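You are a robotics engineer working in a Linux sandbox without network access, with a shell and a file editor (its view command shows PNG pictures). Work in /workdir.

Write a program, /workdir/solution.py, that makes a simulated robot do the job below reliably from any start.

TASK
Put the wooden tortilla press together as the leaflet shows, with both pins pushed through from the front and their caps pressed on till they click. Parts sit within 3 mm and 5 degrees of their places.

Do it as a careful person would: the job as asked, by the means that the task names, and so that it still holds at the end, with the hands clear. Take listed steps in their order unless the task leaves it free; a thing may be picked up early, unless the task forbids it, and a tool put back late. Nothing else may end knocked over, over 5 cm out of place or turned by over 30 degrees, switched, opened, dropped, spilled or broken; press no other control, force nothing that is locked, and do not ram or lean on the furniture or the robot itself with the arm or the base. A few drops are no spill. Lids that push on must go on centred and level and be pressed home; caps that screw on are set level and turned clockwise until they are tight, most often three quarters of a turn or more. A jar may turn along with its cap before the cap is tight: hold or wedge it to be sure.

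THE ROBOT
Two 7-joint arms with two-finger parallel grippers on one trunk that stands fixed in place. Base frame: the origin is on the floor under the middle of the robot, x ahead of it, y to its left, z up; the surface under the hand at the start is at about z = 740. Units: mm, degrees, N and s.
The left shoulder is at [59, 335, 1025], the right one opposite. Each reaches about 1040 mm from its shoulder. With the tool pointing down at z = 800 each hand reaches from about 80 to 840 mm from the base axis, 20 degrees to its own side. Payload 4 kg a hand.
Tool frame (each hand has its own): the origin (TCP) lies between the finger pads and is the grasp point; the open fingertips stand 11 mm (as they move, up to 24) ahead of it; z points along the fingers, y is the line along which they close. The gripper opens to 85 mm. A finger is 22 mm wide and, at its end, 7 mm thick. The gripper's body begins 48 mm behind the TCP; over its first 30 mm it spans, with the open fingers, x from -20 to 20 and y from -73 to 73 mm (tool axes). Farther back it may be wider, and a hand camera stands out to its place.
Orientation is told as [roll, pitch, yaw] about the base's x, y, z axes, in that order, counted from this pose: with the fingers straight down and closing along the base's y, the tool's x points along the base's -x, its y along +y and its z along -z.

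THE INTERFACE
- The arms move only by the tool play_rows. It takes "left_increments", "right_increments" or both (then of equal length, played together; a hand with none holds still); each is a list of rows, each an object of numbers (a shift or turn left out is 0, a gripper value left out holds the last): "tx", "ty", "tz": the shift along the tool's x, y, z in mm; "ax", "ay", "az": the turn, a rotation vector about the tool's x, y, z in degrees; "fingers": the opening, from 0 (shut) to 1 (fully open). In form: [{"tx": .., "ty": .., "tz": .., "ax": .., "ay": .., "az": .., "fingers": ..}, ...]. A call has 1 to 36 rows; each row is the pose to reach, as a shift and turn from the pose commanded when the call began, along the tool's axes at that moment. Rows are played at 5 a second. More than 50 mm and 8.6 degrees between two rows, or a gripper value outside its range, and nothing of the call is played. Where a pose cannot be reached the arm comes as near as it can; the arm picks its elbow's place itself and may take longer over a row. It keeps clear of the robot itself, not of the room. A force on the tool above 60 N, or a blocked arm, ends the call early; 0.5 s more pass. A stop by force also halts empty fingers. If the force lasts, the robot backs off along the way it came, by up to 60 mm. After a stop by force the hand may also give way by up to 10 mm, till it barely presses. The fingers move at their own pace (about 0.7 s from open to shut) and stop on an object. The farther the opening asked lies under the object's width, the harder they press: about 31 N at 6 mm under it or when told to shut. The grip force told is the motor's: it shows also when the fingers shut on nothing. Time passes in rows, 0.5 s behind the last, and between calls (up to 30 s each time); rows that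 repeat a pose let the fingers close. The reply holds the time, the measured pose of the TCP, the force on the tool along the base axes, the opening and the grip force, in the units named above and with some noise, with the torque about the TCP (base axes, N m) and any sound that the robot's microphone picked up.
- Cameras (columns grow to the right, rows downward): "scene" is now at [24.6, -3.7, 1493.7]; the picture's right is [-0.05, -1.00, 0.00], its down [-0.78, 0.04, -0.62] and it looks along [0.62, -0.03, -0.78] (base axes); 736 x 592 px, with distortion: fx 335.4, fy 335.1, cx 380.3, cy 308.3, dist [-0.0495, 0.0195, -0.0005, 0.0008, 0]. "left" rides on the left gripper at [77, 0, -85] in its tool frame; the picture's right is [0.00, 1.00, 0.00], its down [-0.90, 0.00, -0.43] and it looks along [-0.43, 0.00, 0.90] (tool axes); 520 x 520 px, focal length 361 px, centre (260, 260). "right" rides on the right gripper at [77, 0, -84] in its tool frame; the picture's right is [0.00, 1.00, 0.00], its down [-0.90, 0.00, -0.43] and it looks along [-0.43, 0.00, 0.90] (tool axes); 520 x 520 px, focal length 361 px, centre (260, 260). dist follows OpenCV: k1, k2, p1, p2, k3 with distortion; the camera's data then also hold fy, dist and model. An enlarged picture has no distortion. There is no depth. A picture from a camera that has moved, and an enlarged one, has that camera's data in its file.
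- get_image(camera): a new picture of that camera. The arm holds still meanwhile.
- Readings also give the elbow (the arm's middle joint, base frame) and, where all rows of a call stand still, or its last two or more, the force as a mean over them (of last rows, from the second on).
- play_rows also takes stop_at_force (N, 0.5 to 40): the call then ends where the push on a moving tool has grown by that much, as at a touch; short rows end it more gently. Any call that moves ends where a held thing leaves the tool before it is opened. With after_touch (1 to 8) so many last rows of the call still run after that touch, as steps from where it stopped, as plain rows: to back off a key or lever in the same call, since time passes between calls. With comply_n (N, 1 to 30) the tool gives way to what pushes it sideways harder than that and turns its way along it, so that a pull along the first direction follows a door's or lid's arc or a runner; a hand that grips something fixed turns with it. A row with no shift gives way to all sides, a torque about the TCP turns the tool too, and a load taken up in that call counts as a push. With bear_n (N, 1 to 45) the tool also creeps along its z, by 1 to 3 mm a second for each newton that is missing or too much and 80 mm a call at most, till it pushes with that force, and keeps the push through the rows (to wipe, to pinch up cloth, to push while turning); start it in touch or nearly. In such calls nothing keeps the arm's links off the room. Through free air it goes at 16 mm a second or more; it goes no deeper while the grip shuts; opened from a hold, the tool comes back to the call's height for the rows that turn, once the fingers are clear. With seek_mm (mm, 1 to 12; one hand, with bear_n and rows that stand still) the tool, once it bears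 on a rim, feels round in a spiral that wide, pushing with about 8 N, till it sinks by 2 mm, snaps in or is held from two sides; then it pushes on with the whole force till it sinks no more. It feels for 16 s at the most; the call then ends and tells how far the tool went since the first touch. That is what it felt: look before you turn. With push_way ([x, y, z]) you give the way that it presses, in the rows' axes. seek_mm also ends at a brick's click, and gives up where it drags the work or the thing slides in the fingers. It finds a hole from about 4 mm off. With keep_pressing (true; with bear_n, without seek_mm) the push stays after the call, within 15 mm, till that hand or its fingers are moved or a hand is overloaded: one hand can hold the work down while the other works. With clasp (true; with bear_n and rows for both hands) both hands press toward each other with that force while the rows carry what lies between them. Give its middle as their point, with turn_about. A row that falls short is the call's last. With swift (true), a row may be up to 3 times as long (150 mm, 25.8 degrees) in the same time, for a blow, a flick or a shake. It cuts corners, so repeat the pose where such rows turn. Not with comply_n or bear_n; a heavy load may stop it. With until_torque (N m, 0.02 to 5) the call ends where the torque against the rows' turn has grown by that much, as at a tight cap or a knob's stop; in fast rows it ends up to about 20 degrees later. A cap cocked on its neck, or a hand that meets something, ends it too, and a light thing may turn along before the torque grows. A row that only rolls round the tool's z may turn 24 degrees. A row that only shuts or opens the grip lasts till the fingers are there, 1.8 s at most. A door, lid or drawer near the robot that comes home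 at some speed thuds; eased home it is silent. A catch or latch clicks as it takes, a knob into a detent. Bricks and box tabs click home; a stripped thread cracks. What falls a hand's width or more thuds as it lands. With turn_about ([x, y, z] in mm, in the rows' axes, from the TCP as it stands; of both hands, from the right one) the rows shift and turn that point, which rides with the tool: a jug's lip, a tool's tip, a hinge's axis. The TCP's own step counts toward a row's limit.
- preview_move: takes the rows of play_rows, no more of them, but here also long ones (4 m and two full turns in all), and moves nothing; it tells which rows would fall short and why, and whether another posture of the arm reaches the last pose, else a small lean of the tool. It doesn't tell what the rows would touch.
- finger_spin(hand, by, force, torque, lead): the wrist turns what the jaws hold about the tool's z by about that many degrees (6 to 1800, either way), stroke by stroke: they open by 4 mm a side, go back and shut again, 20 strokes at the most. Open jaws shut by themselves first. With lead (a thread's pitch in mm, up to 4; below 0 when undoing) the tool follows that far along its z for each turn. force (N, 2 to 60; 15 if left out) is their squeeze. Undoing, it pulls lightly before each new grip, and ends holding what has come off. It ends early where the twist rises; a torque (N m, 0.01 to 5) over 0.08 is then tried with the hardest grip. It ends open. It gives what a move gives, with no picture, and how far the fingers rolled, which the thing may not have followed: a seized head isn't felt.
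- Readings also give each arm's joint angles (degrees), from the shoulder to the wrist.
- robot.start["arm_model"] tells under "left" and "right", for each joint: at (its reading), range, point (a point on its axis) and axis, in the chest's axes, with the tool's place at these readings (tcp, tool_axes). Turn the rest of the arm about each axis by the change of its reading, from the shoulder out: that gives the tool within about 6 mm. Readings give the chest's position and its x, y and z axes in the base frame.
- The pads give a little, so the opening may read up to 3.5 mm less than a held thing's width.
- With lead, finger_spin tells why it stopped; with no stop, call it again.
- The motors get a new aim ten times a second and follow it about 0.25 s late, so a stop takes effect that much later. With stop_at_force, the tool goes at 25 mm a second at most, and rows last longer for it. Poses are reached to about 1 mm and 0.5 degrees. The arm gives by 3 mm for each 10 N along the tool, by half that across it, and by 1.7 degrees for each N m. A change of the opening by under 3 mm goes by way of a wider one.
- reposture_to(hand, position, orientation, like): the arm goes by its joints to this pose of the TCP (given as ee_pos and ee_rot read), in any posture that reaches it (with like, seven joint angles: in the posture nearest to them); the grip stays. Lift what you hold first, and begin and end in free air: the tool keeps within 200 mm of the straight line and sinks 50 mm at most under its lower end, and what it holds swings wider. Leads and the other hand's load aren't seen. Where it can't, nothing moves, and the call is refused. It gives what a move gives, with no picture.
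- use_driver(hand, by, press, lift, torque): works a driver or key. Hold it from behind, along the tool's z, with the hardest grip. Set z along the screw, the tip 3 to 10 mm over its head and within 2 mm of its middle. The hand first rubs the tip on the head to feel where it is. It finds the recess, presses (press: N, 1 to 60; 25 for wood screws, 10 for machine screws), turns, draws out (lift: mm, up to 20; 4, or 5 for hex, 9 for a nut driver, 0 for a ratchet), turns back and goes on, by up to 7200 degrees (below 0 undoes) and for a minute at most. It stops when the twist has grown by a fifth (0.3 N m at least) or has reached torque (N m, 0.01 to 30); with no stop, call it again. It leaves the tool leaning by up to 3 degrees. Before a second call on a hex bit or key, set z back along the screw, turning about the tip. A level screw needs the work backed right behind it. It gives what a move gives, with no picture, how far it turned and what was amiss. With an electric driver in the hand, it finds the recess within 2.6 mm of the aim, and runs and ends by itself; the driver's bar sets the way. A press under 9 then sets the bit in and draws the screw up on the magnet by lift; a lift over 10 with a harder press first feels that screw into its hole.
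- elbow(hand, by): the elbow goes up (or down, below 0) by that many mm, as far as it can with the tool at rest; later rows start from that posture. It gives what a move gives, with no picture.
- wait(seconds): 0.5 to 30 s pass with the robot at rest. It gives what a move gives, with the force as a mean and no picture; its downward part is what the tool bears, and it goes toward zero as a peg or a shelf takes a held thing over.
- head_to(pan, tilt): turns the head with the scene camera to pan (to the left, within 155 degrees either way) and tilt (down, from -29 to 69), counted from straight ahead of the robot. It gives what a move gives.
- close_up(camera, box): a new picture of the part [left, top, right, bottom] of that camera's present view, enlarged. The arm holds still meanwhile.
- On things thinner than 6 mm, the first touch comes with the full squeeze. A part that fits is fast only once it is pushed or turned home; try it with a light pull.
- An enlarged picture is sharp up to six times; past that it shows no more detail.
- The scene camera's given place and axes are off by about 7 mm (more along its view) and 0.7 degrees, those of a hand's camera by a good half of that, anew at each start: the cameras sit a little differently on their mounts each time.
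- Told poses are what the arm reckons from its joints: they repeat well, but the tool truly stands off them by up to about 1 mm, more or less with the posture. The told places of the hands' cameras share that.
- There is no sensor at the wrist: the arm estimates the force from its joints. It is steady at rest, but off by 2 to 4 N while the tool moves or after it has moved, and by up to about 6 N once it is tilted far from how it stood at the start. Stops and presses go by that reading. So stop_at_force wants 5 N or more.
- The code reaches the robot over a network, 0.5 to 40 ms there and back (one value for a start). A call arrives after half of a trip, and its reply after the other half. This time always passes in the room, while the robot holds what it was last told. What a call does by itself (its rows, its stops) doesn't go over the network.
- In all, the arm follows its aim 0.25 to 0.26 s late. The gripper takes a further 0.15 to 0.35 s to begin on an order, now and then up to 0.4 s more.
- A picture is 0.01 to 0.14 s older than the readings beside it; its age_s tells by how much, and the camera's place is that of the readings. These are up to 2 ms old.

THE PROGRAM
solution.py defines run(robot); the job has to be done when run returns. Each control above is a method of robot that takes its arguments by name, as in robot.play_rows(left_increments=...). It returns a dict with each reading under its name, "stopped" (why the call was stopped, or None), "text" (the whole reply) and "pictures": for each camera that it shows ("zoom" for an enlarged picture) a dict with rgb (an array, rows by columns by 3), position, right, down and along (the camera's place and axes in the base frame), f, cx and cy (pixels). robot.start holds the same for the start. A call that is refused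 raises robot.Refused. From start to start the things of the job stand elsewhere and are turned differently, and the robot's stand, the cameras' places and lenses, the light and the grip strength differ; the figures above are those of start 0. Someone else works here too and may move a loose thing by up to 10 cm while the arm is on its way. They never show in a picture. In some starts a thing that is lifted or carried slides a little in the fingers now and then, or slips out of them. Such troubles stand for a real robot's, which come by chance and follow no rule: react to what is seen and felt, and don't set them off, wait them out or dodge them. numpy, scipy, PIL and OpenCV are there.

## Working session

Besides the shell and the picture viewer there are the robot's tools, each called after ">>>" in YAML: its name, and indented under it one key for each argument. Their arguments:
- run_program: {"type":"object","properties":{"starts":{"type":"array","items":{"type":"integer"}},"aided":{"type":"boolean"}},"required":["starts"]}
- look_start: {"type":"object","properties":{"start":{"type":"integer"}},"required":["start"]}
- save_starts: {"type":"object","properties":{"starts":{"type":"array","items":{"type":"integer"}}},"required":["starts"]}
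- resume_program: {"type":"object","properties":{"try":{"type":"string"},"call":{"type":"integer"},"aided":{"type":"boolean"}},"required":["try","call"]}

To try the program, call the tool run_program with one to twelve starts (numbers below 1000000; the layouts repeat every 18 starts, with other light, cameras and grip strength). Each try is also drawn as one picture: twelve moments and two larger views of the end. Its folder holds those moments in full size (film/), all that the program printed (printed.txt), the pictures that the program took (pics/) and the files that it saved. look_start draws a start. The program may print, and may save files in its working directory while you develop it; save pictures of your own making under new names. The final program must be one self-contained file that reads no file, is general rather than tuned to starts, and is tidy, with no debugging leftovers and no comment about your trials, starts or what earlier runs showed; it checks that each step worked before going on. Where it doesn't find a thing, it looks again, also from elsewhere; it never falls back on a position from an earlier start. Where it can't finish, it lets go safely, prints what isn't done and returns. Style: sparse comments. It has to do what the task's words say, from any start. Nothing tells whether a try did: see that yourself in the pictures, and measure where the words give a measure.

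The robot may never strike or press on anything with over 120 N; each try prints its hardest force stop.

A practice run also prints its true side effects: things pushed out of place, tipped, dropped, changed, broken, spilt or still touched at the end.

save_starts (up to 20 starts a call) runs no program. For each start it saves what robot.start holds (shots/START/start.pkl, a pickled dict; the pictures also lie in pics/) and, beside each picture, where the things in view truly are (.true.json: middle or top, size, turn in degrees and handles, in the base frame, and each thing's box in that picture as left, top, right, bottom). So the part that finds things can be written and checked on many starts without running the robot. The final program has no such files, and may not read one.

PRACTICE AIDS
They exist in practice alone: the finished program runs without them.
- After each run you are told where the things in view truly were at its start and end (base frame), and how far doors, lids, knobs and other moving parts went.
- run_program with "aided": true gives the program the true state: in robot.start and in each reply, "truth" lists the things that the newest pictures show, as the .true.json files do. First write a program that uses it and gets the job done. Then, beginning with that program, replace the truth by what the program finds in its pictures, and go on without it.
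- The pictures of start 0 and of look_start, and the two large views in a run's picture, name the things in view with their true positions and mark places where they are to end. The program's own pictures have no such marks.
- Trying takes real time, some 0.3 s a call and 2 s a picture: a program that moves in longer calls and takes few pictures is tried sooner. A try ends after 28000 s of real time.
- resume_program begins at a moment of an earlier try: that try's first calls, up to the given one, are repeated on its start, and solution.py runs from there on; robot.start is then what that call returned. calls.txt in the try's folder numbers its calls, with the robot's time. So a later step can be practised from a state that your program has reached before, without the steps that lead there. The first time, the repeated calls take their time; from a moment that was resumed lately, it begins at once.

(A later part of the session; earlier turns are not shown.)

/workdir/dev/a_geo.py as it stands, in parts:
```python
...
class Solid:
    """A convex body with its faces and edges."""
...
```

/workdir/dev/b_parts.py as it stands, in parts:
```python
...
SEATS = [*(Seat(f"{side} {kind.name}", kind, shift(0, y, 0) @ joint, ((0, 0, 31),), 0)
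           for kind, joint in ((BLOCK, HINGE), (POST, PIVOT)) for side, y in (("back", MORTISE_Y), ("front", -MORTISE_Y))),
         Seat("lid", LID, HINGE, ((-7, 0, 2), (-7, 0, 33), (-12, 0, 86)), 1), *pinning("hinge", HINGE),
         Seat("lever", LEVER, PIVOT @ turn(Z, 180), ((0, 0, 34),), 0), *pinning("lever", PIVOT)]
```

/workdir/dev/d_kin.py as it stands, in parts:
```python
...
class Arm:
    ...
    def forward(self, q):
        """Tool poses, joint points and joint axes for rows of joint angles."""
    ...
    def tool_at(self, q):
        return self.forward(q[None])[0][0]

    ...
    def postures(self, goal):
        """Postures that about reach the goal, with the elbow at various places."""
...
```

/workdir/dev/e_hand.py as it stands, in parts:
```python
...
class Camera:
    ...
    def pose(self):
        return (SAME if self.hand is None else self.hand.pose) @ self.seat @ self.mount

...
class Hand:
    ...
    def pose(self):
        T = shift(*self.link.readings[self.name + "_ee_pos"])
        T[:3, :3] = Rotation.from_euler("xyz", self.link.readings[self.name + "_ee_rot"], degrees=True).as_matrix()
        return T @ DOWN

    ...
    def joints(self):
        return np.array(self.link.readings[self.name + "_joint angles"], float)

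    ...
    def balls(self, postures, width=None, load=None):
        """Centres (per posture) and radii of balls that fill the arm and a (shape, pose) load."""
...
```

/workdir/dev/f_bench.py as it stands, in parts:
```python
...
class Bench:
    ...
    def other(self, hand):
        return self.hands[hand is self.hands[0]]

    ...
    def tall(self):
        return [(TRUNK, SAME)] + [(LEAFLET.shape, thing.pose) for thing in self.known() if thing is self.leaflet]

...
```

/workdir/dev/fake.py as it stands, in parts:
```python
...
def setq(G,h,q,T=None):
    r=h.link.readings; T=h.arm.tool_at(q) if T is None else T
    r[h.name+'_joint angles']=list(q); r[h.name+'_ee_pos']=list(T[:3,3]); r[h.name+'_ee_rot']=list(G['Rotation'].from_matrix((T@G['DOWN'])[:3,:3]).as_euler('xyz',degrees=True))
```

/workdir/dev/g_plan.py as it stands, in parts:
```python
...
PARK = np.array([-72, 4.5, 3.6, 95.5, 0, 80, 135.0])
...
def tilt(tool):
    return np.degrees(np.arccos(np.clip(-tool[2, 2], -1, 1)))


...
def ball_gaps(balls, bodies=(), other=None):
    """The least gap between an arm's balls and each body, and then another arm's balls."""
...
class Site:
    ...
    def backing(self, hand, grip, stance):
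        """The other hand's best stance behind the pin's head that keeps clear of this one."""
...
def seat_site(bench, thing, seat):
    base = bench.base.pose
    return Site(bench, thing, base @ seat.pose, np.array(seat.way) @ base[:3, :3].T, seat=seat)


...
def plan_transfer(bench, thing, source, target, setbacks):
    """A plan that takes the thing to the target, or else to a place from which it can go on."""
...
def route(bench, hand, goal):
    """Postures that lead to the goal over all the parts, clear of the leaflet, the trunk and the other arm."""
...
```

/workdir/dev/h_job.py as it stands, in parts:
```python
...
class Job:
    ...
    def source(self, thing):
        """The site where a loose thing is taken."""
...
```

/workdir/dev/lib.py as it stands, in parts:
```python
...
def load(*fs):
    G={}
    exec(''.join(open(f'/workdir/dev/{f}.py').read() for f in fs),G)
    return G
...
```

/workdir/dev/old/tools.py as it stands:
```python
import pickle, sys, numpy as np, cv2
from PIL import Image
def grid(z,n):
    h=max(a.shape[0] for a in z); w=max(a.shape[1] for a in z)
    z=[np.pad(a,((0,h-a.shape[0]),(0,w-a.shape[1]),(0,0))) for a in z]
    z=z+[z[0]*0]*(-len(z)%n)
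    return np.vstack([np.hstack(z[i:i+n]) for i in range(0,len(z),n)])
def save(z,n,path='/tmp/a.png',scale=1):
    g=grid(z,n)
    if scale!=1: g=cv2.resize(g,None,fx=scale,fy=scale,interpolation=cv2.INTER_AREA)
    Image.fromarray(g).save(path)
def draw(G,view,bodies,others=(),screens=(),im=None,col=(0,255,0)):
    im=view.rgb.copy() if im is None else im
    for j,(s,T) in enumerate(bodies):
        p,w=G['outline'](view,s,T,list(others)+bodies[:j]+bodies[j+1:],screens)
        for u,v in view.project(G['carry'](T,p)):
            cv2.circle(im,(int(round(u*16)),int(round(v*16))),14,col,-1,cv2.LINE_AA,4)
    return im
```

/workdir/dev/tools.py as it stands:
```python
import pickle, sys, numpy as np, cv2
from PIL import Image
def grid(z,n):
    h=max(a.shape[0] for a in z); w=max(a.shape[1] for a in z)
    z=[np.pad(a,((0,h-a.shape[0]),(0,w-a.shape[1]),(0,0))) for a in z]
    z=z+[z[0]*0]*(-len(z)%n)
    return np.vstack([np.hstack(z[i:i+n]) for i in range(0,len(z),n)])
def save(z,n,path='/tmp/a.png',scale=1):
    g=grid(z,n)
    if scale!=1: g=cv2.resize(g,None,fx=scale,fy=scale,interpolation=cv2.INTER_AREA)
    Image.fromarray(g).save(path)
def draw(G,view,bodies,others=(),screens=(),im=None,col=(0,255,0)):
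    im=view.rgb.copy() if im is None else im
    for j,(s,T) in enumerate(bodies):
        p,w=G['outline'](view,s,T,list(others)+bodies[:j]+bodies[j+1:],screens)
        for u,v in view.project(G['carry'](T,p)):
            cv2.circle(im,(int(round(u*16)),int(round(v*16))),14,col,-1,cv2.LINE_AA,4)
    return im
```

```bash
cd /workdir/dev; cat x_log.py build.py sl.sh sh.py t_plan.py; ls /workdir/runs/014_start8 /workdir/runs/014_start8/state | head -60
```

```text
import os, pickle, time
np.set_printoptions(precision=2, suppress=True, linewidth=220)
class Log:
    def __init__(s): s.f = None; s.n = 0; s.truth = None; s.t0 = time.time(); s.link = None; s.pics = True; s.calls = 0; s.verbose = False
    def note(s, *a):
        if s.f is None: s.f = open('log.txt', 'w')
        t = s.link.readings['time'] if s.link else 0
        print(f'[{s.calls} t{t:.0f}]', *[np.round(x, 2) if isinstance(x, float) else x for x in a], file=s.f, flush=True)
    def view(s, bench, view): s.n += 1; view.n = s.n; view.truth = s.truth
    def true_poses(s, kind, truth):
        out = []
        for t in truth or ():
            n = t['name'].split()[-1]
            if n == kind.name.split()[-1]: out.append(t)
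        return out
    def fit(s, bench, fit, tag=''):
        parts = []
        for i, (thing, local) in enumerate(fit.poses.items()):
            P = local if thing.parent is None else thing.parent.pose @ local
            m = carry(P, thing.kind.shape.middle); txt = f'{thing.kind.name} at {m.round(1)} yaw {heading(P[:3,0]):.1f} dx {fit.x[6*i:6*i+6].round(1)} sd {fit.doubt[6*i:6*i+6].round(1)} sh {fit.share[i]:.2f}/{fit.count[:,i].sum():.0f}'
            tr = s.true_poses(thing.kind, getattr(fit.views[0], 'truth', None))
            if tr:
                t = min(tr, key=lambda t: np.linalg.norm(t['centre'] - m)); txt += f" ERR {(m - t['centre']).round(1)} tyaw {t['yaw']} tilt {t['tilt']}"
            parts.append(txt)
        s.note('fit', tag, [f'{v.camera.name}{getattr(v,"n","")}' for v in fit.views], f'q {fit.quality:.2f}', (fit.hits.sum(1) / np.maximum(fit.count.sum(1), 1)).round(2), '\n      '.join(parts))
        if s.pics:
            os.makedirs('fits', exist_ok=True)
            for v, (pose, bodies) in zip(fit.views, fit.layout(fit.x)):
                im = np.ascontiguousarray(v.rgb[..., ::-1]).copy(); v.pose = pose; any_ = False
                for j, (sh, T) in enumerate(bodies):
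                    p, w = outline(v, sh, T, fit.others + bodies[:j] + bodies[j + 1:])
                    for a, b in v.project(carry(T, p)): any_ = True; cv2.circle(im, (int(a * 16), int(b * 16)), 14, (0, 0, 255) if tag else (0, 255, 0), -1, cv2.LINE_AA, 4)
                if any_: cv2.imwrite(f'fits/{getattr(v,"n",0):03d}_{v.camera.name}_{list(fit.poses)[0].kind.name.split()[-1]}{tag[:1]}.jpg', im)
LOG = Log()
_call = Link.call
def _logged(self, control, **a):
    LOG.link = self
    try: r = _call(self, control, **a)
    except Trouble as t: LOG.note('REFUSED', t); raise
    LOG.calls += 1
    if r.get('truth') is not None: LOG.truth = r['truth']
    extra = [l for l in r['text'].split('\n') if l.startswith('heard') or 'out of reach' in l]
    if r.get('stopped') or extra: LOG.note('   !', control, r.get('stopped'), extra)
    return r
Link.call = _logged
import zlib, base64, traceback
cv2.setNumThreads(1)
RESUME = None
def _dump(job):
    b = job.bench; T = b.things
    st = dict(LOG.start); st['pictures'] = {k: {**p, 'rgb': np.zeros_like(p['rgb'])} for k, p in st['pictures'].items()}
    d = dict(start=st, things=[(t.local, t.parent is b.base, t.tumbled, t.last_seen) for t in T], table=b.table.points, calls=LOG.calls, n=LOG.n,
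             cams=[(c.mount, c.white) for c in (b.scene, b.hands[0].camera, b.hands[1].camera)], filled={k: T.index(t) for k, t in job.filled.items()},
             begun=job.begun and T.index(job.begun), readings={k: v for k, v in b.link.readings.items() if k != 'pictures'})
    os.makedirs('state', exist_ok=True); open(f'state/{LOG.calls}.z', 'wb').write(zlib.compress(pickle.dumps(d)))
_advance = Job.advance
def _adv(self, seat):
    LOG.note('=== ADVANCE', seat.name, 'real', round(time.time() - LOG.t0), 'cpu', round(time.process_time())); _dump(self); return _advance(self, seat)
Job.advance = _adv
def run(robot):
    LOG.start = robot.start
    try:
        if RESUME:
            d = pickle.loads(zlib.decompress(base64.b64decode(RESUME))); LOG.start = d['start']; LOG.calls = d['calls']; LOG.n = d['n']
            class R:
                start = d['start']
                def __getattr__(s, k): return getattr(robot, k)
            job = Job(R()); b = job.bench; b.link.readings = d['readings']; b.table = Solid(d['table']); b.calibrated = True
            for t, (l, p, tu, ls) in zip(b.things, d['things']): t.local, t.parent, t.tumbled, t.last_seen = l, b.base if p else None, tu, ls
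            for c, (m, w) in zip((b.scene, b.hands[0].camera, b.hands[1].camera), d['cams']): c.mount, c.white = m, w
            job.filled = {k: b.things[i] for k, i in d['filled'].items()}; job.begun = d['begun'] and b.things[d['begun']]
            job.prepare = lambda: None
        else: job = Job(robot)
        job.run()
    except Exception:
        LOG.note(traceback.format_exc()); print(traceback.format_exc()[-900:])
    LOG.note('END real', round(time.time() - LOG.t0), 'cpu', round(time.process_time()))
import sys,glob,base64,builtins,symtable
final='final' in sys.argv
parts=['a_geo','b_parts','c_vis','c_search','d_kin','e_hand','f_bench','g_plan','h_job']+([] if final else ['x_log'])
s=''.join(open(f'/workdir/dev/{p}.py').read() for p in parts)
if final: s=''.join(l for l in s.splitlines(True) if not l.rstrip().endswith('#DEV'))
if 'resume' in sys.argv:
    f,=glob.glob(f'/workdir/runs/{sys.argv[2]}*/state/{sys.argv[3]}.z'); s+=f"RESUME = {base64.b64encode(open(f,'rb').read())!r}\n"
if 'extra' in sys.argv: s+=open('/workdir/dev/x_extra.py').read()
top=symtable.symtable(s,'solution.py','exec'); names={x.get_name() for x in top.get_symbols() if x.is_assigned() or x.is_imported()}|set(dir(builtins))
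def walk(t):
    for x in t.get_symbols():
        if x.is_global() and x.is_referenced() and x.get_name() not in names: print('UNDEFINED',x.get_name(),'in',t.get_name())
    for c in t.get_children(): walk(c)
walk(top)
open('/workdir/solution.py','w').write(s); print(len(s.splitlines()),'lines')
#!/bin/bash
# compact view of a log
sed -E 's/np.float32//g; s/  +/ /g; s/ sd \[[^]]*\]//; s/base at \[[^]]*\] yaw [-0-9.]+ /base /; s/ tyaw 68.0 tilt 0//; s/ at \[[ 0-9.-]*\] yaw/ yaw/; s/\(left hand\)|\(right hand\)//; s/the force on the tool changed.*/force/; s/-0\. /0 /g; s/ 0\. / 0 /g' "$@"
import sys,glob
sys.path.insert(0,'/workdir/dev')
from tools import *
run=glob.glob(f'/workdir/runs/{sys.argv[1]}*')[0]; z=[]
for a in sys.argv[2:]:
    n,*c=a.split(':')
    f=sorted(glob.glob(f'{run}/fits/{n}*') or glob.glob(f'{run}/{n}*.png'))[0]; im=np.array(Image.open(f).convert('RGB'))
    if c: u,v,r=map(int,c[0].split(',')); im=cv2.resize(im[max(0,v-r):v+r,max(0,u-r):u+r],(480,480),interpolation=cv2.INTER_CUBIC)
    elif im.shape[0]!=480: im=cv2.resize(im,None,fx=480/im.shape[0],fy=480/im.shape[0],interpolation=cv2.INTER_AREA)
    z.append(im)
save(z,3)
import os; os.environ['OMP_NUM_THREADS']=os.environ['OPENBLAS_NUM_THREADS']='1'
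from fake import *
os.chdir('/tmp/w')
G=load('a_geo','b_parts','c_vis','c_search','d_kin','e_hand','f_bench','g_plan','x_log'); globals().update(G)
def mk(s):
    b=Bench(Fake(s)); parked(G,b); L,P=pickle.load(open(f'/tmp/w/survey{s}.pkl','rb')); b.table=Solid(P)
    for t,l in zip(b.things,L): t.local=levelled(t.kind,l) if t.kind not in (PIN,CAP) else l
    k=9
    for kind in (PIN,CAP):
        for c in CRADLES[kind]: b.things[k].local=b.rest.pose@c@shift(21 if kind is CAP else 0); k+=1
    if b.base.pose[0,1]<0: b.base.local=b.base.local@turn(Z,180)
    return b
if __name__=='__main__':
  for s in map(int,sys.argv[1:]):
    b=mk(s); out=[]; t0=time.time()
    for seat in SEATS:
        t1=time.time(); txt=''
        for rep in range(3):
            plans=[plan_transfer(b,t,Site(b,t,t.pose,taken=True),seat_site(b,t,seat),Counter()) for t in b.things if t.kind is seat.kind and t.parent is None]
            p=min([p for p in plans if p],key=lambda p:p.cost,default=None)
            if p is None: txt+='NONE'; t=[t for t in b.things if t.kind is seat.kind and t.parent is None][0]; break
            t=p.thing; txt+=f'{p.hand.name[0]}{p.cost:.1f}/{tilt(p.source.tool):.0f}>{tilt(p.target.tool):.0f}'+(f'b{tilt(p.target.backing.tool):.0f}' if p.target.backing else '')
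            if not p.onward: break
            t.put(p.target.tool@inv(p.grip.pose)); txt+='+'
        t.put(b.base.pose@seat.pose,b.base); out.append(f'{txt} ({time.time()-t1:.0f})')
    print(s,f'yaw {heading(b.base.pose[:3,0]):.0f}',' | '.join(out),flush=True)
/workdir/runs/014_start8:
calls.txt
film
film.png
fits
log.txt
pics
printed.txt
solution.py
state

/workdir/runs/014_start8/state:
117.z
134.z
158.z
188.z
200.z
214.z
240.z
260.z
280.z
300.z
320.z
33.z
340.z
360.z
380.z
400.z
54.z
74.z
95.z
```

```bash
cd /workdir/runs/014_start8; grep -n "TROUBLE\|PLAN\|ADVANCE" log.txt | cut -c1-220 | tail -60; tail -20 calls.txt | cut -c1-250
```

```text
32:[33 t64] === ADVANCE back hinge block real 197 cpu 34
33:[33 t64] PLAN back hinge block left 1.14 tilts 15.0 14.99 grip [ 4.71  0.   17.59] [-0.97  0.    0.26] 
46:[54 t130] === ADVANCE front hinge block real 287 cpu 37
47:[54 t130] PLAN front hinge block left 0.98 tilts 15.0 15.0 grip [-4.71  0.   17.59] [0.97 0.   0.26] 
60:[74 t166] === ADVANCE back lever post real 347 cpu 40
61:[74 t166] PLAN back lever post left 3.13 tilts 30.01 30.01 grip [-0.   -6.09  0.54] [ 0.   -0.87 -0.5 ] 
75:[95 t202] === ADVANCE front lever post real 407 cpu 44
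76:[95 t202] PLAN front lever post left 1.59 tilts 30.01 29.98 grip [6.35 0.   3.01] [-0.87  0.    0.5 ] 
88:[117 t238] === ADVANCE lid real 470 cpu 45
89:[117 t238] PLAN lid right 5.48 tilts 0.07 0.0 grip [120.     0.    38.06] [-1.  0. -0.] via
91:[134 t288] === ADVANCE lid real 524 cpu 48
92:[134 t288] PLAN lid right 1.82 tilts 30.0 30.01 grip [127.53   0.    41.04] [-0.87  0.    0.5 ] 
107:[158 t329] === ADVANCE hinge pin real 578 cpu 54
108:[158 t329] PLAN hinge pin right 2.77 tilts 14.99 21.07 grip [-24.32   0.    19.86] [-0.97  0.   -0.26] 
132:[188 t384] === ADVANCE hinge cap real 693 cpu 71
134:[200 t409] === ADVANCE hinge cap real 720 cpu 71
135:[200 t409] PLAN hinge cap right 8.47 tilts 0.3 0.0 grip [13.5   0.   18.06] [1. 0. 0.] via
137:[214 t453] === ADVANCE hinge cap real 821 cpu 87
138:[214 t453] PLAN hinge cap left 4.62 tilts 15.1 14.96 grip [11.33  0.   17.45] [0.97 0.   0.26] 
141:[228 t487] TROUBLE reposture_to was refused: it found no way there; nothing moved
142:[240 t519] === ADVANCE hinge cap real 927 cpu 91
143:[240 t519] PLAN hinge cap left 6.41 tilts 15.1 14.96 grip [11.33  0.   17.45] [0.97 0.   0.26] 
146:[250 t542] TROUBLE reposture_to was refused: it found no way there; nothing moved
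147:[260 t562] === ADVANCE hinge cap real 986 cpu 94
148:[260 t562] PLAN hinge cap left 7.93 tilts 15.0 14.96 grip [11.33  0.   17.45] [0.97 0.   0.26] 
151:[270 t584] TROUBLE reposture_to was refused: it found no way there; nothing moved
152:[280 t604] === ADVANCE hinge cap real 1045 cpu 97
153:[280 t604] PLAN hinge cap left 9.45 tilts 14.9 14.96 grip [11.33  0.   17.45] [0.97 0.   0.26] 
156:[290 t635] TROUBLE reposture_to was refused: it found no way there; nothing moved
157:[300 t654] === ADVANCE hinge cap real 1120 cpu 110
158:[300 t654] PLAN hinge cap left 10.96 tilts 15.0 14.96 grip [11.33  0.   17.45] [0.97 0.   0.26] 
161:[310 t684] TROUBLE reposture_to was refused: it found no way there; nothing moved
162:[320 t703] === ADVANCE hinge cap real 1196 cpu 120
163:[320 t703] PLAN hinge cap left 12.47 tilts 14.8 14.96 grip [11.33  0.   17.45] [0.97 0.   0.26] 
166:[330 t736] TROUBLE reposture_to was refused: it found no way there; nothing moved
167:[340 t756] === ADVANCE hinge cap real 1273 cpu 133
168:[340 t756] PLAN hinge cap left 13.93 tilts 15.1 14.96 grip [11.33  0.   17.45] [0.97 0.   0.26] 
171:[350 t787] TROUBLE reposture_to was refused: it found no way there; nothing moved
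172:[360 t806] === ADVANCE hinge cap real 1336 cpu 145
173:[360 t806] PLAN hinge cap left 15.5 tilts 15.2 14.96 grip [11.33  0.   17.45] [0.97 0.   0.26] 
176:[370 t836] TROUBLE reposture_to was refused: it found no way there; nothing moved
177:[380 t856] === ADVANCE hinge cap real 1397 cpu 156
178:[380 t856] PLAN hinge cap left 16.97 tilts 15.1 14.96 grip [11.33  0.   17.45] [0.97 0.   0.26] 
181:[390 t886] TROUBLE reposture_to was refused: it found no way there; nothing moved
182:[400 t905] === ADVANCE hinge cap real 1472 cpu 167
183:[400 t905] PLAN hinge cap left 18.46 tilts 15.0 14.96 grip [11.33  0.   17.45] [0.97 0.   0.26] 
186:[410 t937] TROUBLE reposture_to was refused: it found no way there; nothing moved
401 917.6 s play_rows
402 921.0 s reposture_to
403 924.3 s reposture_to
404 924.3 s get_image
405 924.8 s close_up
406 926.4 s play_rows
407 929.9 s play_rows
408 931.4 s play_rows
409 933.8 s play_rows
410 937.4 s reposture_to
411 940.8 s reposture_to
412 941.7 s reposture_to
413 944.2 s play_rows
414 946.5 s play_rows
415 947.9 s play_rows
416 949.4 s play_rows
417 951.5 s play_rows
418 954.7 s reposture_to
419 957.3 s reposture_to
420 957.3 s get_image
```

```bash
cd /workdir/runs/014_start8; sed -n 132,146p log.txt | cut -c1-260; sed -n 214,242p calls.txt; cat /workdir/dev/fake.py; sed -n 1,20p /workdir/dev/lib.py
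```

```text
[188 t384] === ADVANCE hinge cap real 693 cpu 71
[193 t395] fit  ['right73'] q 1.00 [1.] cap at [ 488.  -385.   760.9] yaw -1.9 dx [-1.   0.5  0.1 -0.  -0.4  0.8] sd [0.4 0.2 1.3 2.  1.6 2.2] sh 1.00/86 ERR [-1.   0.  -0.1] tyaw -93.0 tilt 90
[200 t409] === ADVANCE hinge cap real 720 cpu 71
[200 t409] PLAN hinge cap right 8.47 tilts 0.3 0.0 grip [13.5   0.   18.06] [1. 0. 0.] via
[203 t425] fit  ['right75'] q 1.00 [1.] cap at [ 512.7 -386.9  761.9] yaw -1.4 dx [ 0.5 -1.7 -0.2 -0.  -0.   0.3] sd [0.4 0.3 1.3 2.  1.5 2.4] sh 1.00/86 ERR [-0.3  0.1  0.9] tyaw -92.0 tilt 90
[214 t453] === ADVANCE hinge cap real 821 cpu 87
[214 t453] PLAN hinge cap left 4.62 tilts 15.1 14.96 grip [11.33  0.   17.45] [0.97 0.   0.26] 
[221 t468] fit  ['left77'] q 0.95 [0.95] cap at [478.3  -2.1 751.1] yaw -135.2 dx [ 3.1 -2.2 -0.1 -0.   0.  -0.1] sd [0.3 0.2 1.4 1.8 1.7 1.9] sh 0.95/63 ERR [0.3 0.9 0.1] tyaw 135.0 tilt 90
[228 t487] REFUSED reposture_to was refused: it found no way there; nothing moved
[228 t487] TROUBLE reposture_to was refused: it found no way there; nothing moved
[240 t519] === ADVANCE hinge cap real 927 cpu 91
[240 t519] PLAN hinge cap left 6.41 tilts 15.1 14.96 grip [11.33  0.   17.45] [0.97 0.   0.26] 
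[245 t528] fit  ['left80'] q 1.00 [1.] cap at [476.1   0.2 750.7] yaw 0.4 dx [ 0.7 -0.3 -0.  -0.   0.2  0.2] sd [0.2 0.2 1.4 2.  1.2 1.4] sh 1.00/90 ERR [-0.9  0.2 -0.3] tyaw -90.0 tilt 90
[250 t542] REFUSED reposture_to was refused: it found no way there; nothing moved
[250 t542] TROUBLE reposture_to was refused: it found no way there; nothing moved
214 452.7 s play_rows
215 458.1 s reposture_to
216 460.6 s reposture_to
217 461.9 s play_rows
218 465.2 s reposture_to
219 468.4 s reposture_to
220 468.4 s get_image
221 468.8 s close_up
222 470.4 s play_rows
223 474.2 s play_rows
224 475.7 s play_rows
225 478.0 s play_rows
226 479.3 s play_rows
227 483.0 s reposture_to
228 486.6 s reposture_to
229 489.6 s reposture_to
230 492.5 s reposture_to
231 498.6 s reposture_to
232 503.0 s reposture_to
233 505.7 s play_rows
234 508.8 s play_rows
235 509.9 s play_rows
236 511.4 s play_rows
237 513.5 s play_rows
238 516.0 s reposture_to
239 518.6 s reposture_to
240 518.6 s get_image
241 522.6 s play_rows
242 526.0 s reposture_to
from lib import *
class Refused(Exception): pass
class Fake:
    Refused=Refused
    def __init__(s,n):
        s.start=pickle.load(open(f'/workdir/shots/{n}/start.pkl','rb')); s.L=survey_log(n); s.k=0
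    def get_image(s,camera): return dict(pictures={camera:s.L[0]['pic']},text='',truth=s.L[0]['truth'])
    def close_up(s,camera,box):
        s.k+=1; return dict(pictures={'zoom':s.L[1+(s.k-1)%3]['pic']},text='',truth=s.L[0]['truth'])
def parked(G,bench):
    r=dict(bench.link.readings); bench.link.readings=r
    for h in bench.hands: setq(G,h,np.array([-72,4.5,3.6,95.5,0,80,135.]))
def setq(G,h,q,T=None):
    r=h.link.readings; T=h.arm.tool_at(q) if T is None else T
    r[h.name+'_joint angles']=list(q); r[h.name+'_ee_pos']=list(T[:3,3]); r[h.name+'_ee_rot']=list(G['Rotation'].from_matrix((T@G['DOWN'])[:3,:3]).as_euler('xyz',degrees=True))
import sys,glob,json,pickle,time; sys.path.insert(0,'/workdir/dev')
from tools import *
def load(*fs):
    G={}
    exec(''.join(open(f'/workdir/dev/{f}.py').read() for f in fs),G)
    return G
np.set_printoptions(precision=2,suppress=True,linewidth=200)
def true_pose(G,t):
    shift,turn,Z=G['shift'],G['turn'],G['Z']
    n=t['name'].split()[-1]; M=shift(*t['centre'])@turn(Z,t['yaw'])
    return n,{'base':M@shift(0,0,15),'block':M@shift(0,0,9.4),'post':M@shift(0,0,36.4),'lid':M@shift(-100,0,-14),
      'lever':M@turn(Z,180)@shift(-129.5,0,0),'pin':M@turn(Z,90)@shift(-35,0,0),'cap':M@turn(Z,90)@shift(-10.5,0,0),
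      'rest':M@turn(Z,90)@shift(0,0,-10),'leaflet':M@turn(Z,90)@shift(0,0,-133)}[n]
def survey_log(s): return pickle.load(open(glob.glob(f'/workdir/runs/01[01]_start{s}/log.pkl')[0],'rb'))
def truths(G,s):
    out={}
    for e in survey_log(s):
        for t in e['truth']: out[(t['name'],tuple(t['centre']))]=true_pose(G,t)
    return list(out.values())
```

```bash
cd /workdir/runs; for s in 9 11 13 2 6; do echo "--- $s"; grep -n "TROUBLE\|PLAN" 014_start$s/log.txt | sed -E 's/ +/ /g' | cut -c1-170 | head -44; done
```

```text
--- 9
33:[33 t62] PLAN back hinge block left 5.74 tilts 0.0 0.0 grip [-0. 0. 14.71] [-1. 0. -0.] via
36:[47 t121] PLAN back hinge block right 2.18 tilts 29.9 30.01 grip [-9.1 0. 15.77] [-0.87 0. -0.5 ] 
49:[70 t162] PLAN front hinge block left 2.41 tilts 30.0 30.02 grip [-9.1 0. 15.77] [0.87 0. 0.5 ] 
62:[94 t210] PLAN back lever post right 2.63 tilts 29.99 30.0 grip [-0. -6.09 0.54] [-0. 0.87 0.5 ] 
77:[118 t260] PLAN front lever post left 3.45 tilts 29.97 30.0 grip [-0. 6.09 0.54] [-0. 0.87 -0.5 ] 
80:[129 t293] TROUBLE reposture_to was refused: it found no way there; nothing moved
82:[138 t315] PLAN front lever post right 0.43 tilts 0.22 0.04 grip [-0. 0. 4.71] [-1. 0. -0.] 
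96:[160 t357] PLAN lid right 4.61 tilts 9.97 10.0 grip [118.25 0. 37.9 ] [0.98 0. 0.17] via
100:[175 t390] PLAN lid right 1.1 tilts 9.9 9.97 grip [121.75 0. 37.9 ] [ 0.98 0. -0.17] 
118:[201 t433] PLAN hinge pin right 2.45 tilts 15.01 14.97 grip [-21.17 0. 17.45] [-0.97 0. -0.26] 
145:[242 t520] TROUBLE there is no way to bring the hinge cap to its seat
147:[244 t554] TROUBLE there is no way to bring the hinge cap to its seat
149:[245 t554] TROUBLE there is no way to bring the hinge cap to its seat
151:[246 t554] TROUBLE there is no way to bring the hinge cap to its seat
153:[247 t554] TROUBLE there is no way to bring the hinge cap to its seat
155:[248 t554] TROUBLE there is no way to bring the hinge cap to its seat
157:[249 t554] TROUBLE there is no way to bring the hinge cap to its seat
159:[250 t554] TROUBLE there is no way to bring the hinge cap to its seat
161:[251 t554] TROUBLE there is no way to bring the hinge cap to its seat
163:[252 t554] TROUBLE there is no way to bring the hinge cap to its seat
165:[253 t554] TROUBLE there is no way to bring the hinge cap to its seat
--- 11
33:[33 t67] PLAN back hinge block left 0.76 tilts 15.0 14.98 grip [-4.71 0. 17.59] [-0.97 0. -0.26] 
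36:[41 t118] TROUBLE reposture_to was refused: it found no way there; nothing moved
43:[52 t138] PLAN back hinge block left 1.01 tilts 15.68 14.98 grip [-4.71 0. 17.59] [0.97 0. 0.26] 
56:[74 t186] PLAN front hinge block left 0.76 tilts 0.01 0.03 grip [-0. 0. 14.71] [1. 0. 0.] 
76:[100 t227] PLAN back lever post left 1.62 tilts 30.0 30.0 grip [6.35 0. 3.01] [-0.87 0. 0.5 ] 
89:[121 t260] PLAN front lever post left 1.55 tilts 30.0 30.01 grip [-6.35 0. 3.01] [0.87 0. 0.5 ] 
102:[141 t298] PLAN lid right 2.22 tilts 12.17 10.0 grip [122.61 0. 42.83] [ 0.98 0. -0.17] 
105:[150 t325] TROUBLE the fingers met something on the way to the lid
110:[154 t333] PLAN lid right 2.08 tilts 30.0 30.0 grip [127.53 0. 41.04] [-0.87 0. 0.5 ] 
128:[180 t390] PLAN hinge pin right 1.87 tilts 15.05 15.02 grip [-21.17 0. 17.45] [-0.97 0. -0.26] 
160:[218 t451] TROUBLE the hinge pin would not go through
162:[227 t480] PLAN hinge pin right 2.37 tilts 26.02 30.0 grip [-28.03 0. 15.64] [0.87 0. 0.5 ] 
188:[271 t570] PLAN hinge cap right 4.34 tilts 15.0 21.08 grip [10.68 0. 19.86] [0.97 0. 0.26] 
203:[299 t625] PLAN lever left 1.67 tilts 14.98 14.98 grip [114.27 0. 15.93] [ 0.97 0. -0.26] 
219:[326 t672] PLAN lever pin right 2.56 tilts 0.05 0.05 grip [-16.5 0. 18.06] [1. 0. 0.] 
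247:[372 t748] PLAN lever cap right 3.5 tilts 15.0 20.99 grip [11.33 0. 17.45] [0.97 0. 0.26] 
--- 13
33:[33 t61] PLAN back hinge block left 0.54 tilts 0.0 0.02 grip [-0. 0. 14.71] [1. 0. 0.] 
46:[53 t125] PLAN front hinge block left 1.18 tilts 0.0 0.05 grip [-0. 0. 14.71] [-1. 0. -0.] 
59:[71 t161] TROUBLE the hinge block could not be made out in the fingers
64:[81 t184] PLAN front hinge block left 0.77 tilts 0.0 0.1 grip [-0. 0. 14.71] [1. 0. 0.] 
76:[95 t219] TROUBLE the hinge block could not be made out in the fingers
78:[105 t245] PLAN front hinge block left 0.93 tilts 15.19 15.11 grip [ 4.71 0. 17.59] [-0.97 0. 0.26] 
85:[113 t265] PLAN front hinge block left 3.4 tilts 30.25 60.11 grip [-18.8 0. 10.85] [0.5 0. 0.87] 
132:[157 t363] TROUBLE the front hinge block would not go into its mortise
135:[169 t398] PLAN front hinge block left 0.67 tilts 14.99 15.05 grip [ 4.71 0. 17.59] [-0.97 0. 0.26] 
139:[174 t414] PLAN front hinge block left 0.69 tilts 15.0 15.05 grip [ 4.71 0. 17.59] [-0.97 0. 0.26] 
163:[199 t454] TROUBLE the front hinge block does not sit right
165:[201 t457] PLAN front hinge block left 0.91 tilts 15.28 15.12 grip [ 4.71 0. 17.59] [ 0.97 0. -0.26] 
171:[205 t470] PLAN front hinge block right 3.7 tilts 45.68 44.88 grip [15.35 0. 15.35] [ 0.71 0. -0.71] 
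177:[211 t488] PLAN front hinge block left 0.54 tilts 14.73 15.12 grip [ 4.71 0. 17.59] [ 0.97 0. -0.26] 
179:[213 t494] TROUBLE reposture_to was refused: it found no way there; nothing moved
181:[214 t494] PLAN front hinge block left 0.82 tilts 15.45 15.12 grip [-4.71 0. 17.59] [-0.97 0. -0.26] 
187:[218 t504] PLAN front hinge block left 2.29 tilts 45.51 45.12 grip [-15.35 0. 15.35] [0.71 0. 0.71] 
193:[222 t513] PLAN front hinge block right 4.37 tilts 33.23 59.88 grip [18.8 0. 10.85] [-0.5 0. 0.87] 
--- 2
33:[33 t64] PLAN back hinge block left 0.33 tilts 0.0 0.05 grip [-0. 0. 14.71] [-1. 0. -0.] 
46:[53 t129] PLAN front hinge block left 0.33 tilts 0.0 0.05 grip [-0. 0. 14.71] [-1. 0. -0.] 
59:[73 t180] PLAN back lever post left 0.28 tilts 15.01 14.94 grip [-3.29 0. 4.28] [0.97 0. 0.26] 
72:[93 t214] PLAN front lever post left 0.38 tilts 15.0 14.93 grip [-3.29 0. 4.28] [-0.97 0. -0.26] 
87:[113 t260] PLAN lid right 3.5 tilts 0.04 0.07 grip [120. 0. 38.06] [-1. 0. -0.] 
90:[124 t292] TROUBLE the lid slipped out of the fingers
94:[128 t298] PLAN lid right 3.63 tilts 0.51 0.07 grip [120. 0. 38.06] [1. 0. 0.] 
112:[154 t350] PLAN hinge pin right 3.92 tilts 15.04 21.12 grip [-19.32 0. 19.86] [-0.97 0. -0.26] 
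144:[191 t428] TROUBLE the hinge pin would not go through
146:[202 t455] PLAN hinge pin left 4.03 tilts 18.79 14.96 grip [-14.33 0. 17.45] [ 0.97 0. -0.26] 
174:[248 t541] PLAN hinge cap right 3.47 tilts 0.3 15.0 grip [16. 0. 18.06] [1. 0. 0.] 
189:[274 t596] PLAN lever left 0.76 tilts 14.98 14.77 grip [114.27 0. 15.93] [ 0.97 0. -0.26] 
209:[303 t648] PLAN lever pin right 2.86 tilts 0.04 15.0 grip [-16.5 0. 18.06] [1. 0. 0.] 
242:[343 t712] TROUBLE the lever pin would not go through
244:[353 t734] PLAN lever pin right 2.83 tilts 26.52 33.21 grip [-23.03 0. 15.64] [-0.87 0. -0.5 ] 
271:[398 t827] PLAN lever cap right 1.7 tilts 0.0 15.0 grip [16. 0. 18.06] [1. 0. 0.] 
--- 6
33:[33 t66] PLAN back hinge block left 1.19 tilts 15.0 15.03 grip [ 4.71 0. 17.59] [-0.97 0. 0.26] 
47:[54 t142] PLAN front hinge block left 0.72 tilts 0.0 0.03 grip [-0. 0. 14.71] [-1. 0. -0.] 
60:[74 t187] PLAN back lever post left 0.52 tilts 0.01 0.04 grip [-0. 0. 4.71] [-1. 0. -0.] 
74:[95 t229] PLAN front lever post left 0.63 tilts 15.01 14.97 grip [3.29 0. 4.28] [-0.97 0. 0.26] 
88:[116 t268] PLAN lid right 1.64 tilts 10.05 10.04 grip [121.75 0. 37.9 ] [ 0.98 0. -0.17] 
91:[127 t291] TROUBLE the lid slipped out of the fingers
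95:[131 t297] PLAN lid right 3.65 tilts 0.41 0.05 grip [120. 0. 38.06] [-1. 0. -0.] 
111:[155 t349] PLAN hinge pin left 3.87 tilts 15.02 14.95 grip [-21.17 0. 17.45] [-0.97 0. -0.26] 
137:[202 t458] PLAN hinge cap right 3.3 tilts 0.3 15.0 grip [16. 0. 18.06] [1. 0. 0.] 
152:[228 t512] PLAN lever left 2.8 tilts 0.03 0.15 grip [110. 0. 16.49] [1. 0. 0.] 
170:[253 t558] PLAN lever pin right 2.48 tilts 15.02 21.0 grip [-18.67 0. 17.45] [-0.97 0. -0.26] 
200:[302 t651] PLAN lever cap right 1.64 tilts 0.2 15.0 grip [16. 0. 18.06] [1. 0. 0.] 
```

```bash
cd /workdir/dev; cat > st.py <<'EOF'
import os; os.environ['OMP_NUM_THREADS']=os.environ['OPENBLAS_NUM_THREADS']='1'
from fake import *
import zlib
os.makedirs('/tmp/w',exist_ok=True); os.chdir('/tmp/w')
G=load('a_geo','b_parts','c_vis','c_search','d_kin','e_hand','f_bench','g_plan','h_job','x_log'); globals().update(G)
def state(run,calls):
    f,=glob.glob(f'/workdir/runs/{run}/state/{calls}.z'); d=pickle.loads(zlib.decompress(open(f,'rb').read()))
    class R: start=d['start']; Refused=Refused
    job=Job(R()); b=job.bench; b.link.readings=d['readings']; b.table=Solid(d['table']); b.calibrated=True
    for t,(l,p,tu,ls) in zip(b.things,d['things']): t.local,t.parent,t.tumbled,t.last_seen=l,b.base if p else None,tu,ls
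    for c,(m,w) in zip((b.scene,b.hands[0].camera,b.hands[1].camera),d['cams']): c.mount,c.white=m,w
    job.filled={k:b.things[i] for k,i in d['filled'].items()}; job.begun=d['begun'] and b.things[d['begun']]
    for h in b.hands: h.aim=h.pose
    return job,b
EOF
cat > /tmp/t1.py <<'EOF'
from st import *
job,b=state('014_start8',240)
print(b.hands[0].arm.range)
seat=SEATS[6]; cap=job.begun
p=plan_transfer(b,cap,job.source(cap),seat_site(b,cap,seat),Counter())
h=p.hand; o=b.other(h)
print(h.name,p.cost)
setq(G,h,p.source.laden.postures[-1])
def show(h,goal):
    q=h.joints
    print('from',q.round(0),h.pose[:3,3].round(0))
    for s in route(b,h,goal):
        path=h.arm.forward(np.linspace(q,s,15))[0][:,:3,3]
        print('  ->',s.round(0),h.arm.tool_at(s)[:3,3].round(0),'off',np.linalg.norm(path-np.linspace(path[0],path[-1],15),axis=1).max().round(),'low',(path[:,2].min()-min(path[0,2],path[-1,2])).round(),'tilt',tilt(h.arm.tool_at(s)).round()); q=s
    setq(G,h,goal)
show(o,p.target.backing.empty.postures[-1])
show(h,p.target.laden.postures[-1])
print(ball_gaps(h.balls(h.joints[None]),other=o.balls(o.joints[None],0)))
EOF
PYTHONPATH=$PYTHONPATH:. python3 /tmp/t1.py
```

```text
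[[-175.  175.]
 [-126.  126.]
 [-175.  175.]
 [   2.  145.]
 [-175.  175.]
 [-117.  117.]
 [-175.  175.]]
left 4.909092643857934
from [-68.   4.   8.  96.  -0.  80.  24.] [ 147. -662. 1080.]
  -> [-29.  24. -20. 102.  55.  58.   5.] [ 481. -620.  990.] off 74.0 low 0.0 tilt 38.0
  -> [ 11.  44. -47. 108. 110.  37. -14.] [566.  62. 906.] off 141.0 low 0.0 tilt 45.0
from [  9.  40. -58.  99.  55.  61. -88.] [451.  21. 911.]
  -> [  6.  39. -46.  86.  46.  65. -80.] [550.  88. 939.] off 4.0 low 0.0 tilt 16.0
  -> [ 12.  61. -28.  36.  32.  73. -29.] [774. 101. 911.] off 13.0 low 0.0 tilt 15.0
[94.95]
```

```bash
cd /workdir/dev; cat > /tmp/t1.py <<'EOF'
from st import *
def show(h,goal):
    q=h.joints
    print('from',q.round(0),h.pose[:3,3].round(0))
    for s in route(b,h,goal):
        qs=np.linspace(q,s,15); path=h.arm.forward(qs)[0][:,:3,3]; o=b.other(h)
        print('  ->',s.round(0),h.arm.tool_at(s)[:3,3].round(0),'off',np.linalg.norm(path-np.linspace(path[0],path[-1],15),axis=1).max().round(),'low',(path[:,2].min()-min(path[0,2],path[-1,2])).round(),'tilt',tilt(h.arm.tool_at(s)).round(), 'gaps',ball_gaps(h.balls(qs),b.tall(),o.balls(o.joints[None]))); q=s
    setq(G,h,goal)
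for run,c,k in (('014_start11',33,0),('014_start9',118,3)):
    job,b=state(run,c); seat=SEATS[k]
    p=min(filter(None,[plan_transfer(b,t,job.source(t),seat_site(b,t,seat),Counter()) for t in b.things if t.kind is seat.kind and t.parent is None]),key=lambda p:p.cost)
    h=p.hand; o=b.other(h); print(run,h.name,p.cost, o.pose[:3,3])
    show(o,np.r_[PARK[:6], np.clip(o.joints[6], -140, 140)])
    show(h,p.source.empty.postures[-1])
    setq(G,h,p.source.laden.postures[-1])
    show(h,p.target.laden.postures[-1])
EOF
PYTHONPATH=$PYTHONPATH:. python3 /tmp/t1.py; cd /workdir/runs; sed -n 33,46p 014_start11/calls.txt; sed -n 118,133p 014_start9/calls.txt; sed -n 32,42p 014_start11/log.txt | cut -c1-200
```

```text
014_start11 left 0.758310392271516 [ 146.7 -662.3 1080.1]
from [ -69.    4.    7.   96.   -0.   80. -136.] [ 147. -662. 1080.]
  -> [ -72.    4.    4.   96.    0.   80. -136.] [ 147. -662. 1080.] off 0.0 low 0.0 tilt 0.0 gaps [ 71.7  676.58 547.77]
from [ -68.    4.    9.   96.   -0.   80. -133.] [ 147.  662. 1080.]
  -> [  2.  50.  -1.  57.  14.  64. 122.] [732. 363. 905.] off 156.0 low 0.0 tilt 15.0 gaps [ 71.7  234.61 547.77]
from [  1.  47.  -1.  57.  14.  67. 124.] [725. 375. 935.]
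  -> [  10.   41.  -16.   70.   -2.   60. -127.] [617.  74. 935.] off 20.0 low -8.0 tilt 15.0 gaps [ 71.7  247.47 547.17]
014_start9 left 3.446201455405924 [ 704.1 -213.2  904.1]
from [  6.  40. -18.  87.  47.  36. -63.] [ 704. -213.  904.]
  -> [-33.  22.  -7.  91.  24.  58. -63.] [ 462. -644. 1000.] off 69.0 low 0.0 tilt 20.0 gaps [ 71.8  241.98 550.57]
  -> [-72.   4.   4.  96.   0.  80. -63.] [ 147. -662. 1080.] off 46.0 low 0.0 tilt 0.0 gaps [ 71.8  438.08 547.72]
from [-67.   4.   9.  96.  -0.  80.  88.] [ 147.  662. 1080.]
  -> [-11.  42.   2.  80. -37.  59. -79.] [652. 302. 903.] off 119.0 low 0.0 tilt 30.0 gaps [ 71.8  309.12 547.72]
from [ -8.  35.   3.  80. -35.  64. -86.] [636. 273. 972.]
  -> [ 13.  49. -25.  58.  17.  69.  20.] [641.  51. 925.] off 18.0 low -0.0 tilt 7.0 gaps [ 71.8  304.66 541.39]
  -> [ 34.  63. -53.  37.  70.  74. 125.] [ 659. -187.  972.] off 10.0 low 0.0 tilt 30.0 gaps [ 71.8  296.94 372.63]
33 67.5 s close_up
34 94.4 s play_rows
35 107.9 s reposture_to
36 108.0 s get_image
37 109.1 s close_up
38 110.5 s play_rows
39 114.0 s play_rows
40 115.6 s play_rows
41 117.9 s play_rows
42 120.4 s reposture_to
43 122.0 s reposture_to
44 124.5 s play_rows
45 126.8 s play_rows
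46 128.2 s play_rows
118 260.3 s close_up
119 263.8 s reposture_to
120 266.4 s reposture_to
121 267.7 s play_rows
122 276.8 s reposture_to
123 276.8 s get_image
124 277.5 s get_image
125 278.6 s play_rows
126 282.3 s play_rows
127 284.1 s play_rows
128 286.4 s play_rows
129 293.3 s reposture_to
130 301.0 s reposture_to
131 303.5 s play_rows
132 305.9 s play_rows
133 307.2 s play_rows
[33 t67] === ADVANCE back hinge block real 198 cpu 32
[33 t67] PLAN back hinge block left 0.76 tilts 15.0 14.98 grip [-4.71  0.   17.59] [-0.97  0.   -0.26] 
[37 t108] fit  ['left19'] q 0.92 [0.92] hinge block at [761.3 380.7 764.6] yaw 58.2 dx [ 0.7  0.  -0.   0.   0.   8.2] sd [0.5 0.6 1.  0.2 0.2 1.1] sh 0.92/79 ERR [ 0.3  0.7 -0.4] tyaw 59.0 tilt 0
[41 t118] REFUSED reposture_to was refused: it found no way there; nothing moved
[41 t118] TROUBLE reposture_to was refused: it found no way there; nothing moved
[45 t127]    ! play_rows stopped in row 9 (left hand): the force on the tool changed by as much as was asked; the commanded pose now lies on the row's line, as far along as the tool got []
[51 t138] review: missing hinge block 0.07797042 1.0
[51 t138] seek hinge block 0 [] None
[51 t138] === ADVANCE back hinge block real 287 cpu 35
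[52 t138] seek hinge block 22 [np.float32(0.56), np.float32(0.4), np.float32(0.39)] 0.75
[52 t138] fit  ['scene21'] q 0.75 [0.75] hinge block at [474.    1.3 764.6] yaw -1.6 dx [ 0.5  0.1 -0.1 -0.3 -0.7 -1.6] sd [4.7 0.4 7.3 1.3 4.2 1.8] sh 0.75/36 ERR [-1.   1.3 -0.4] tyaw 0.0 tilt 0
```

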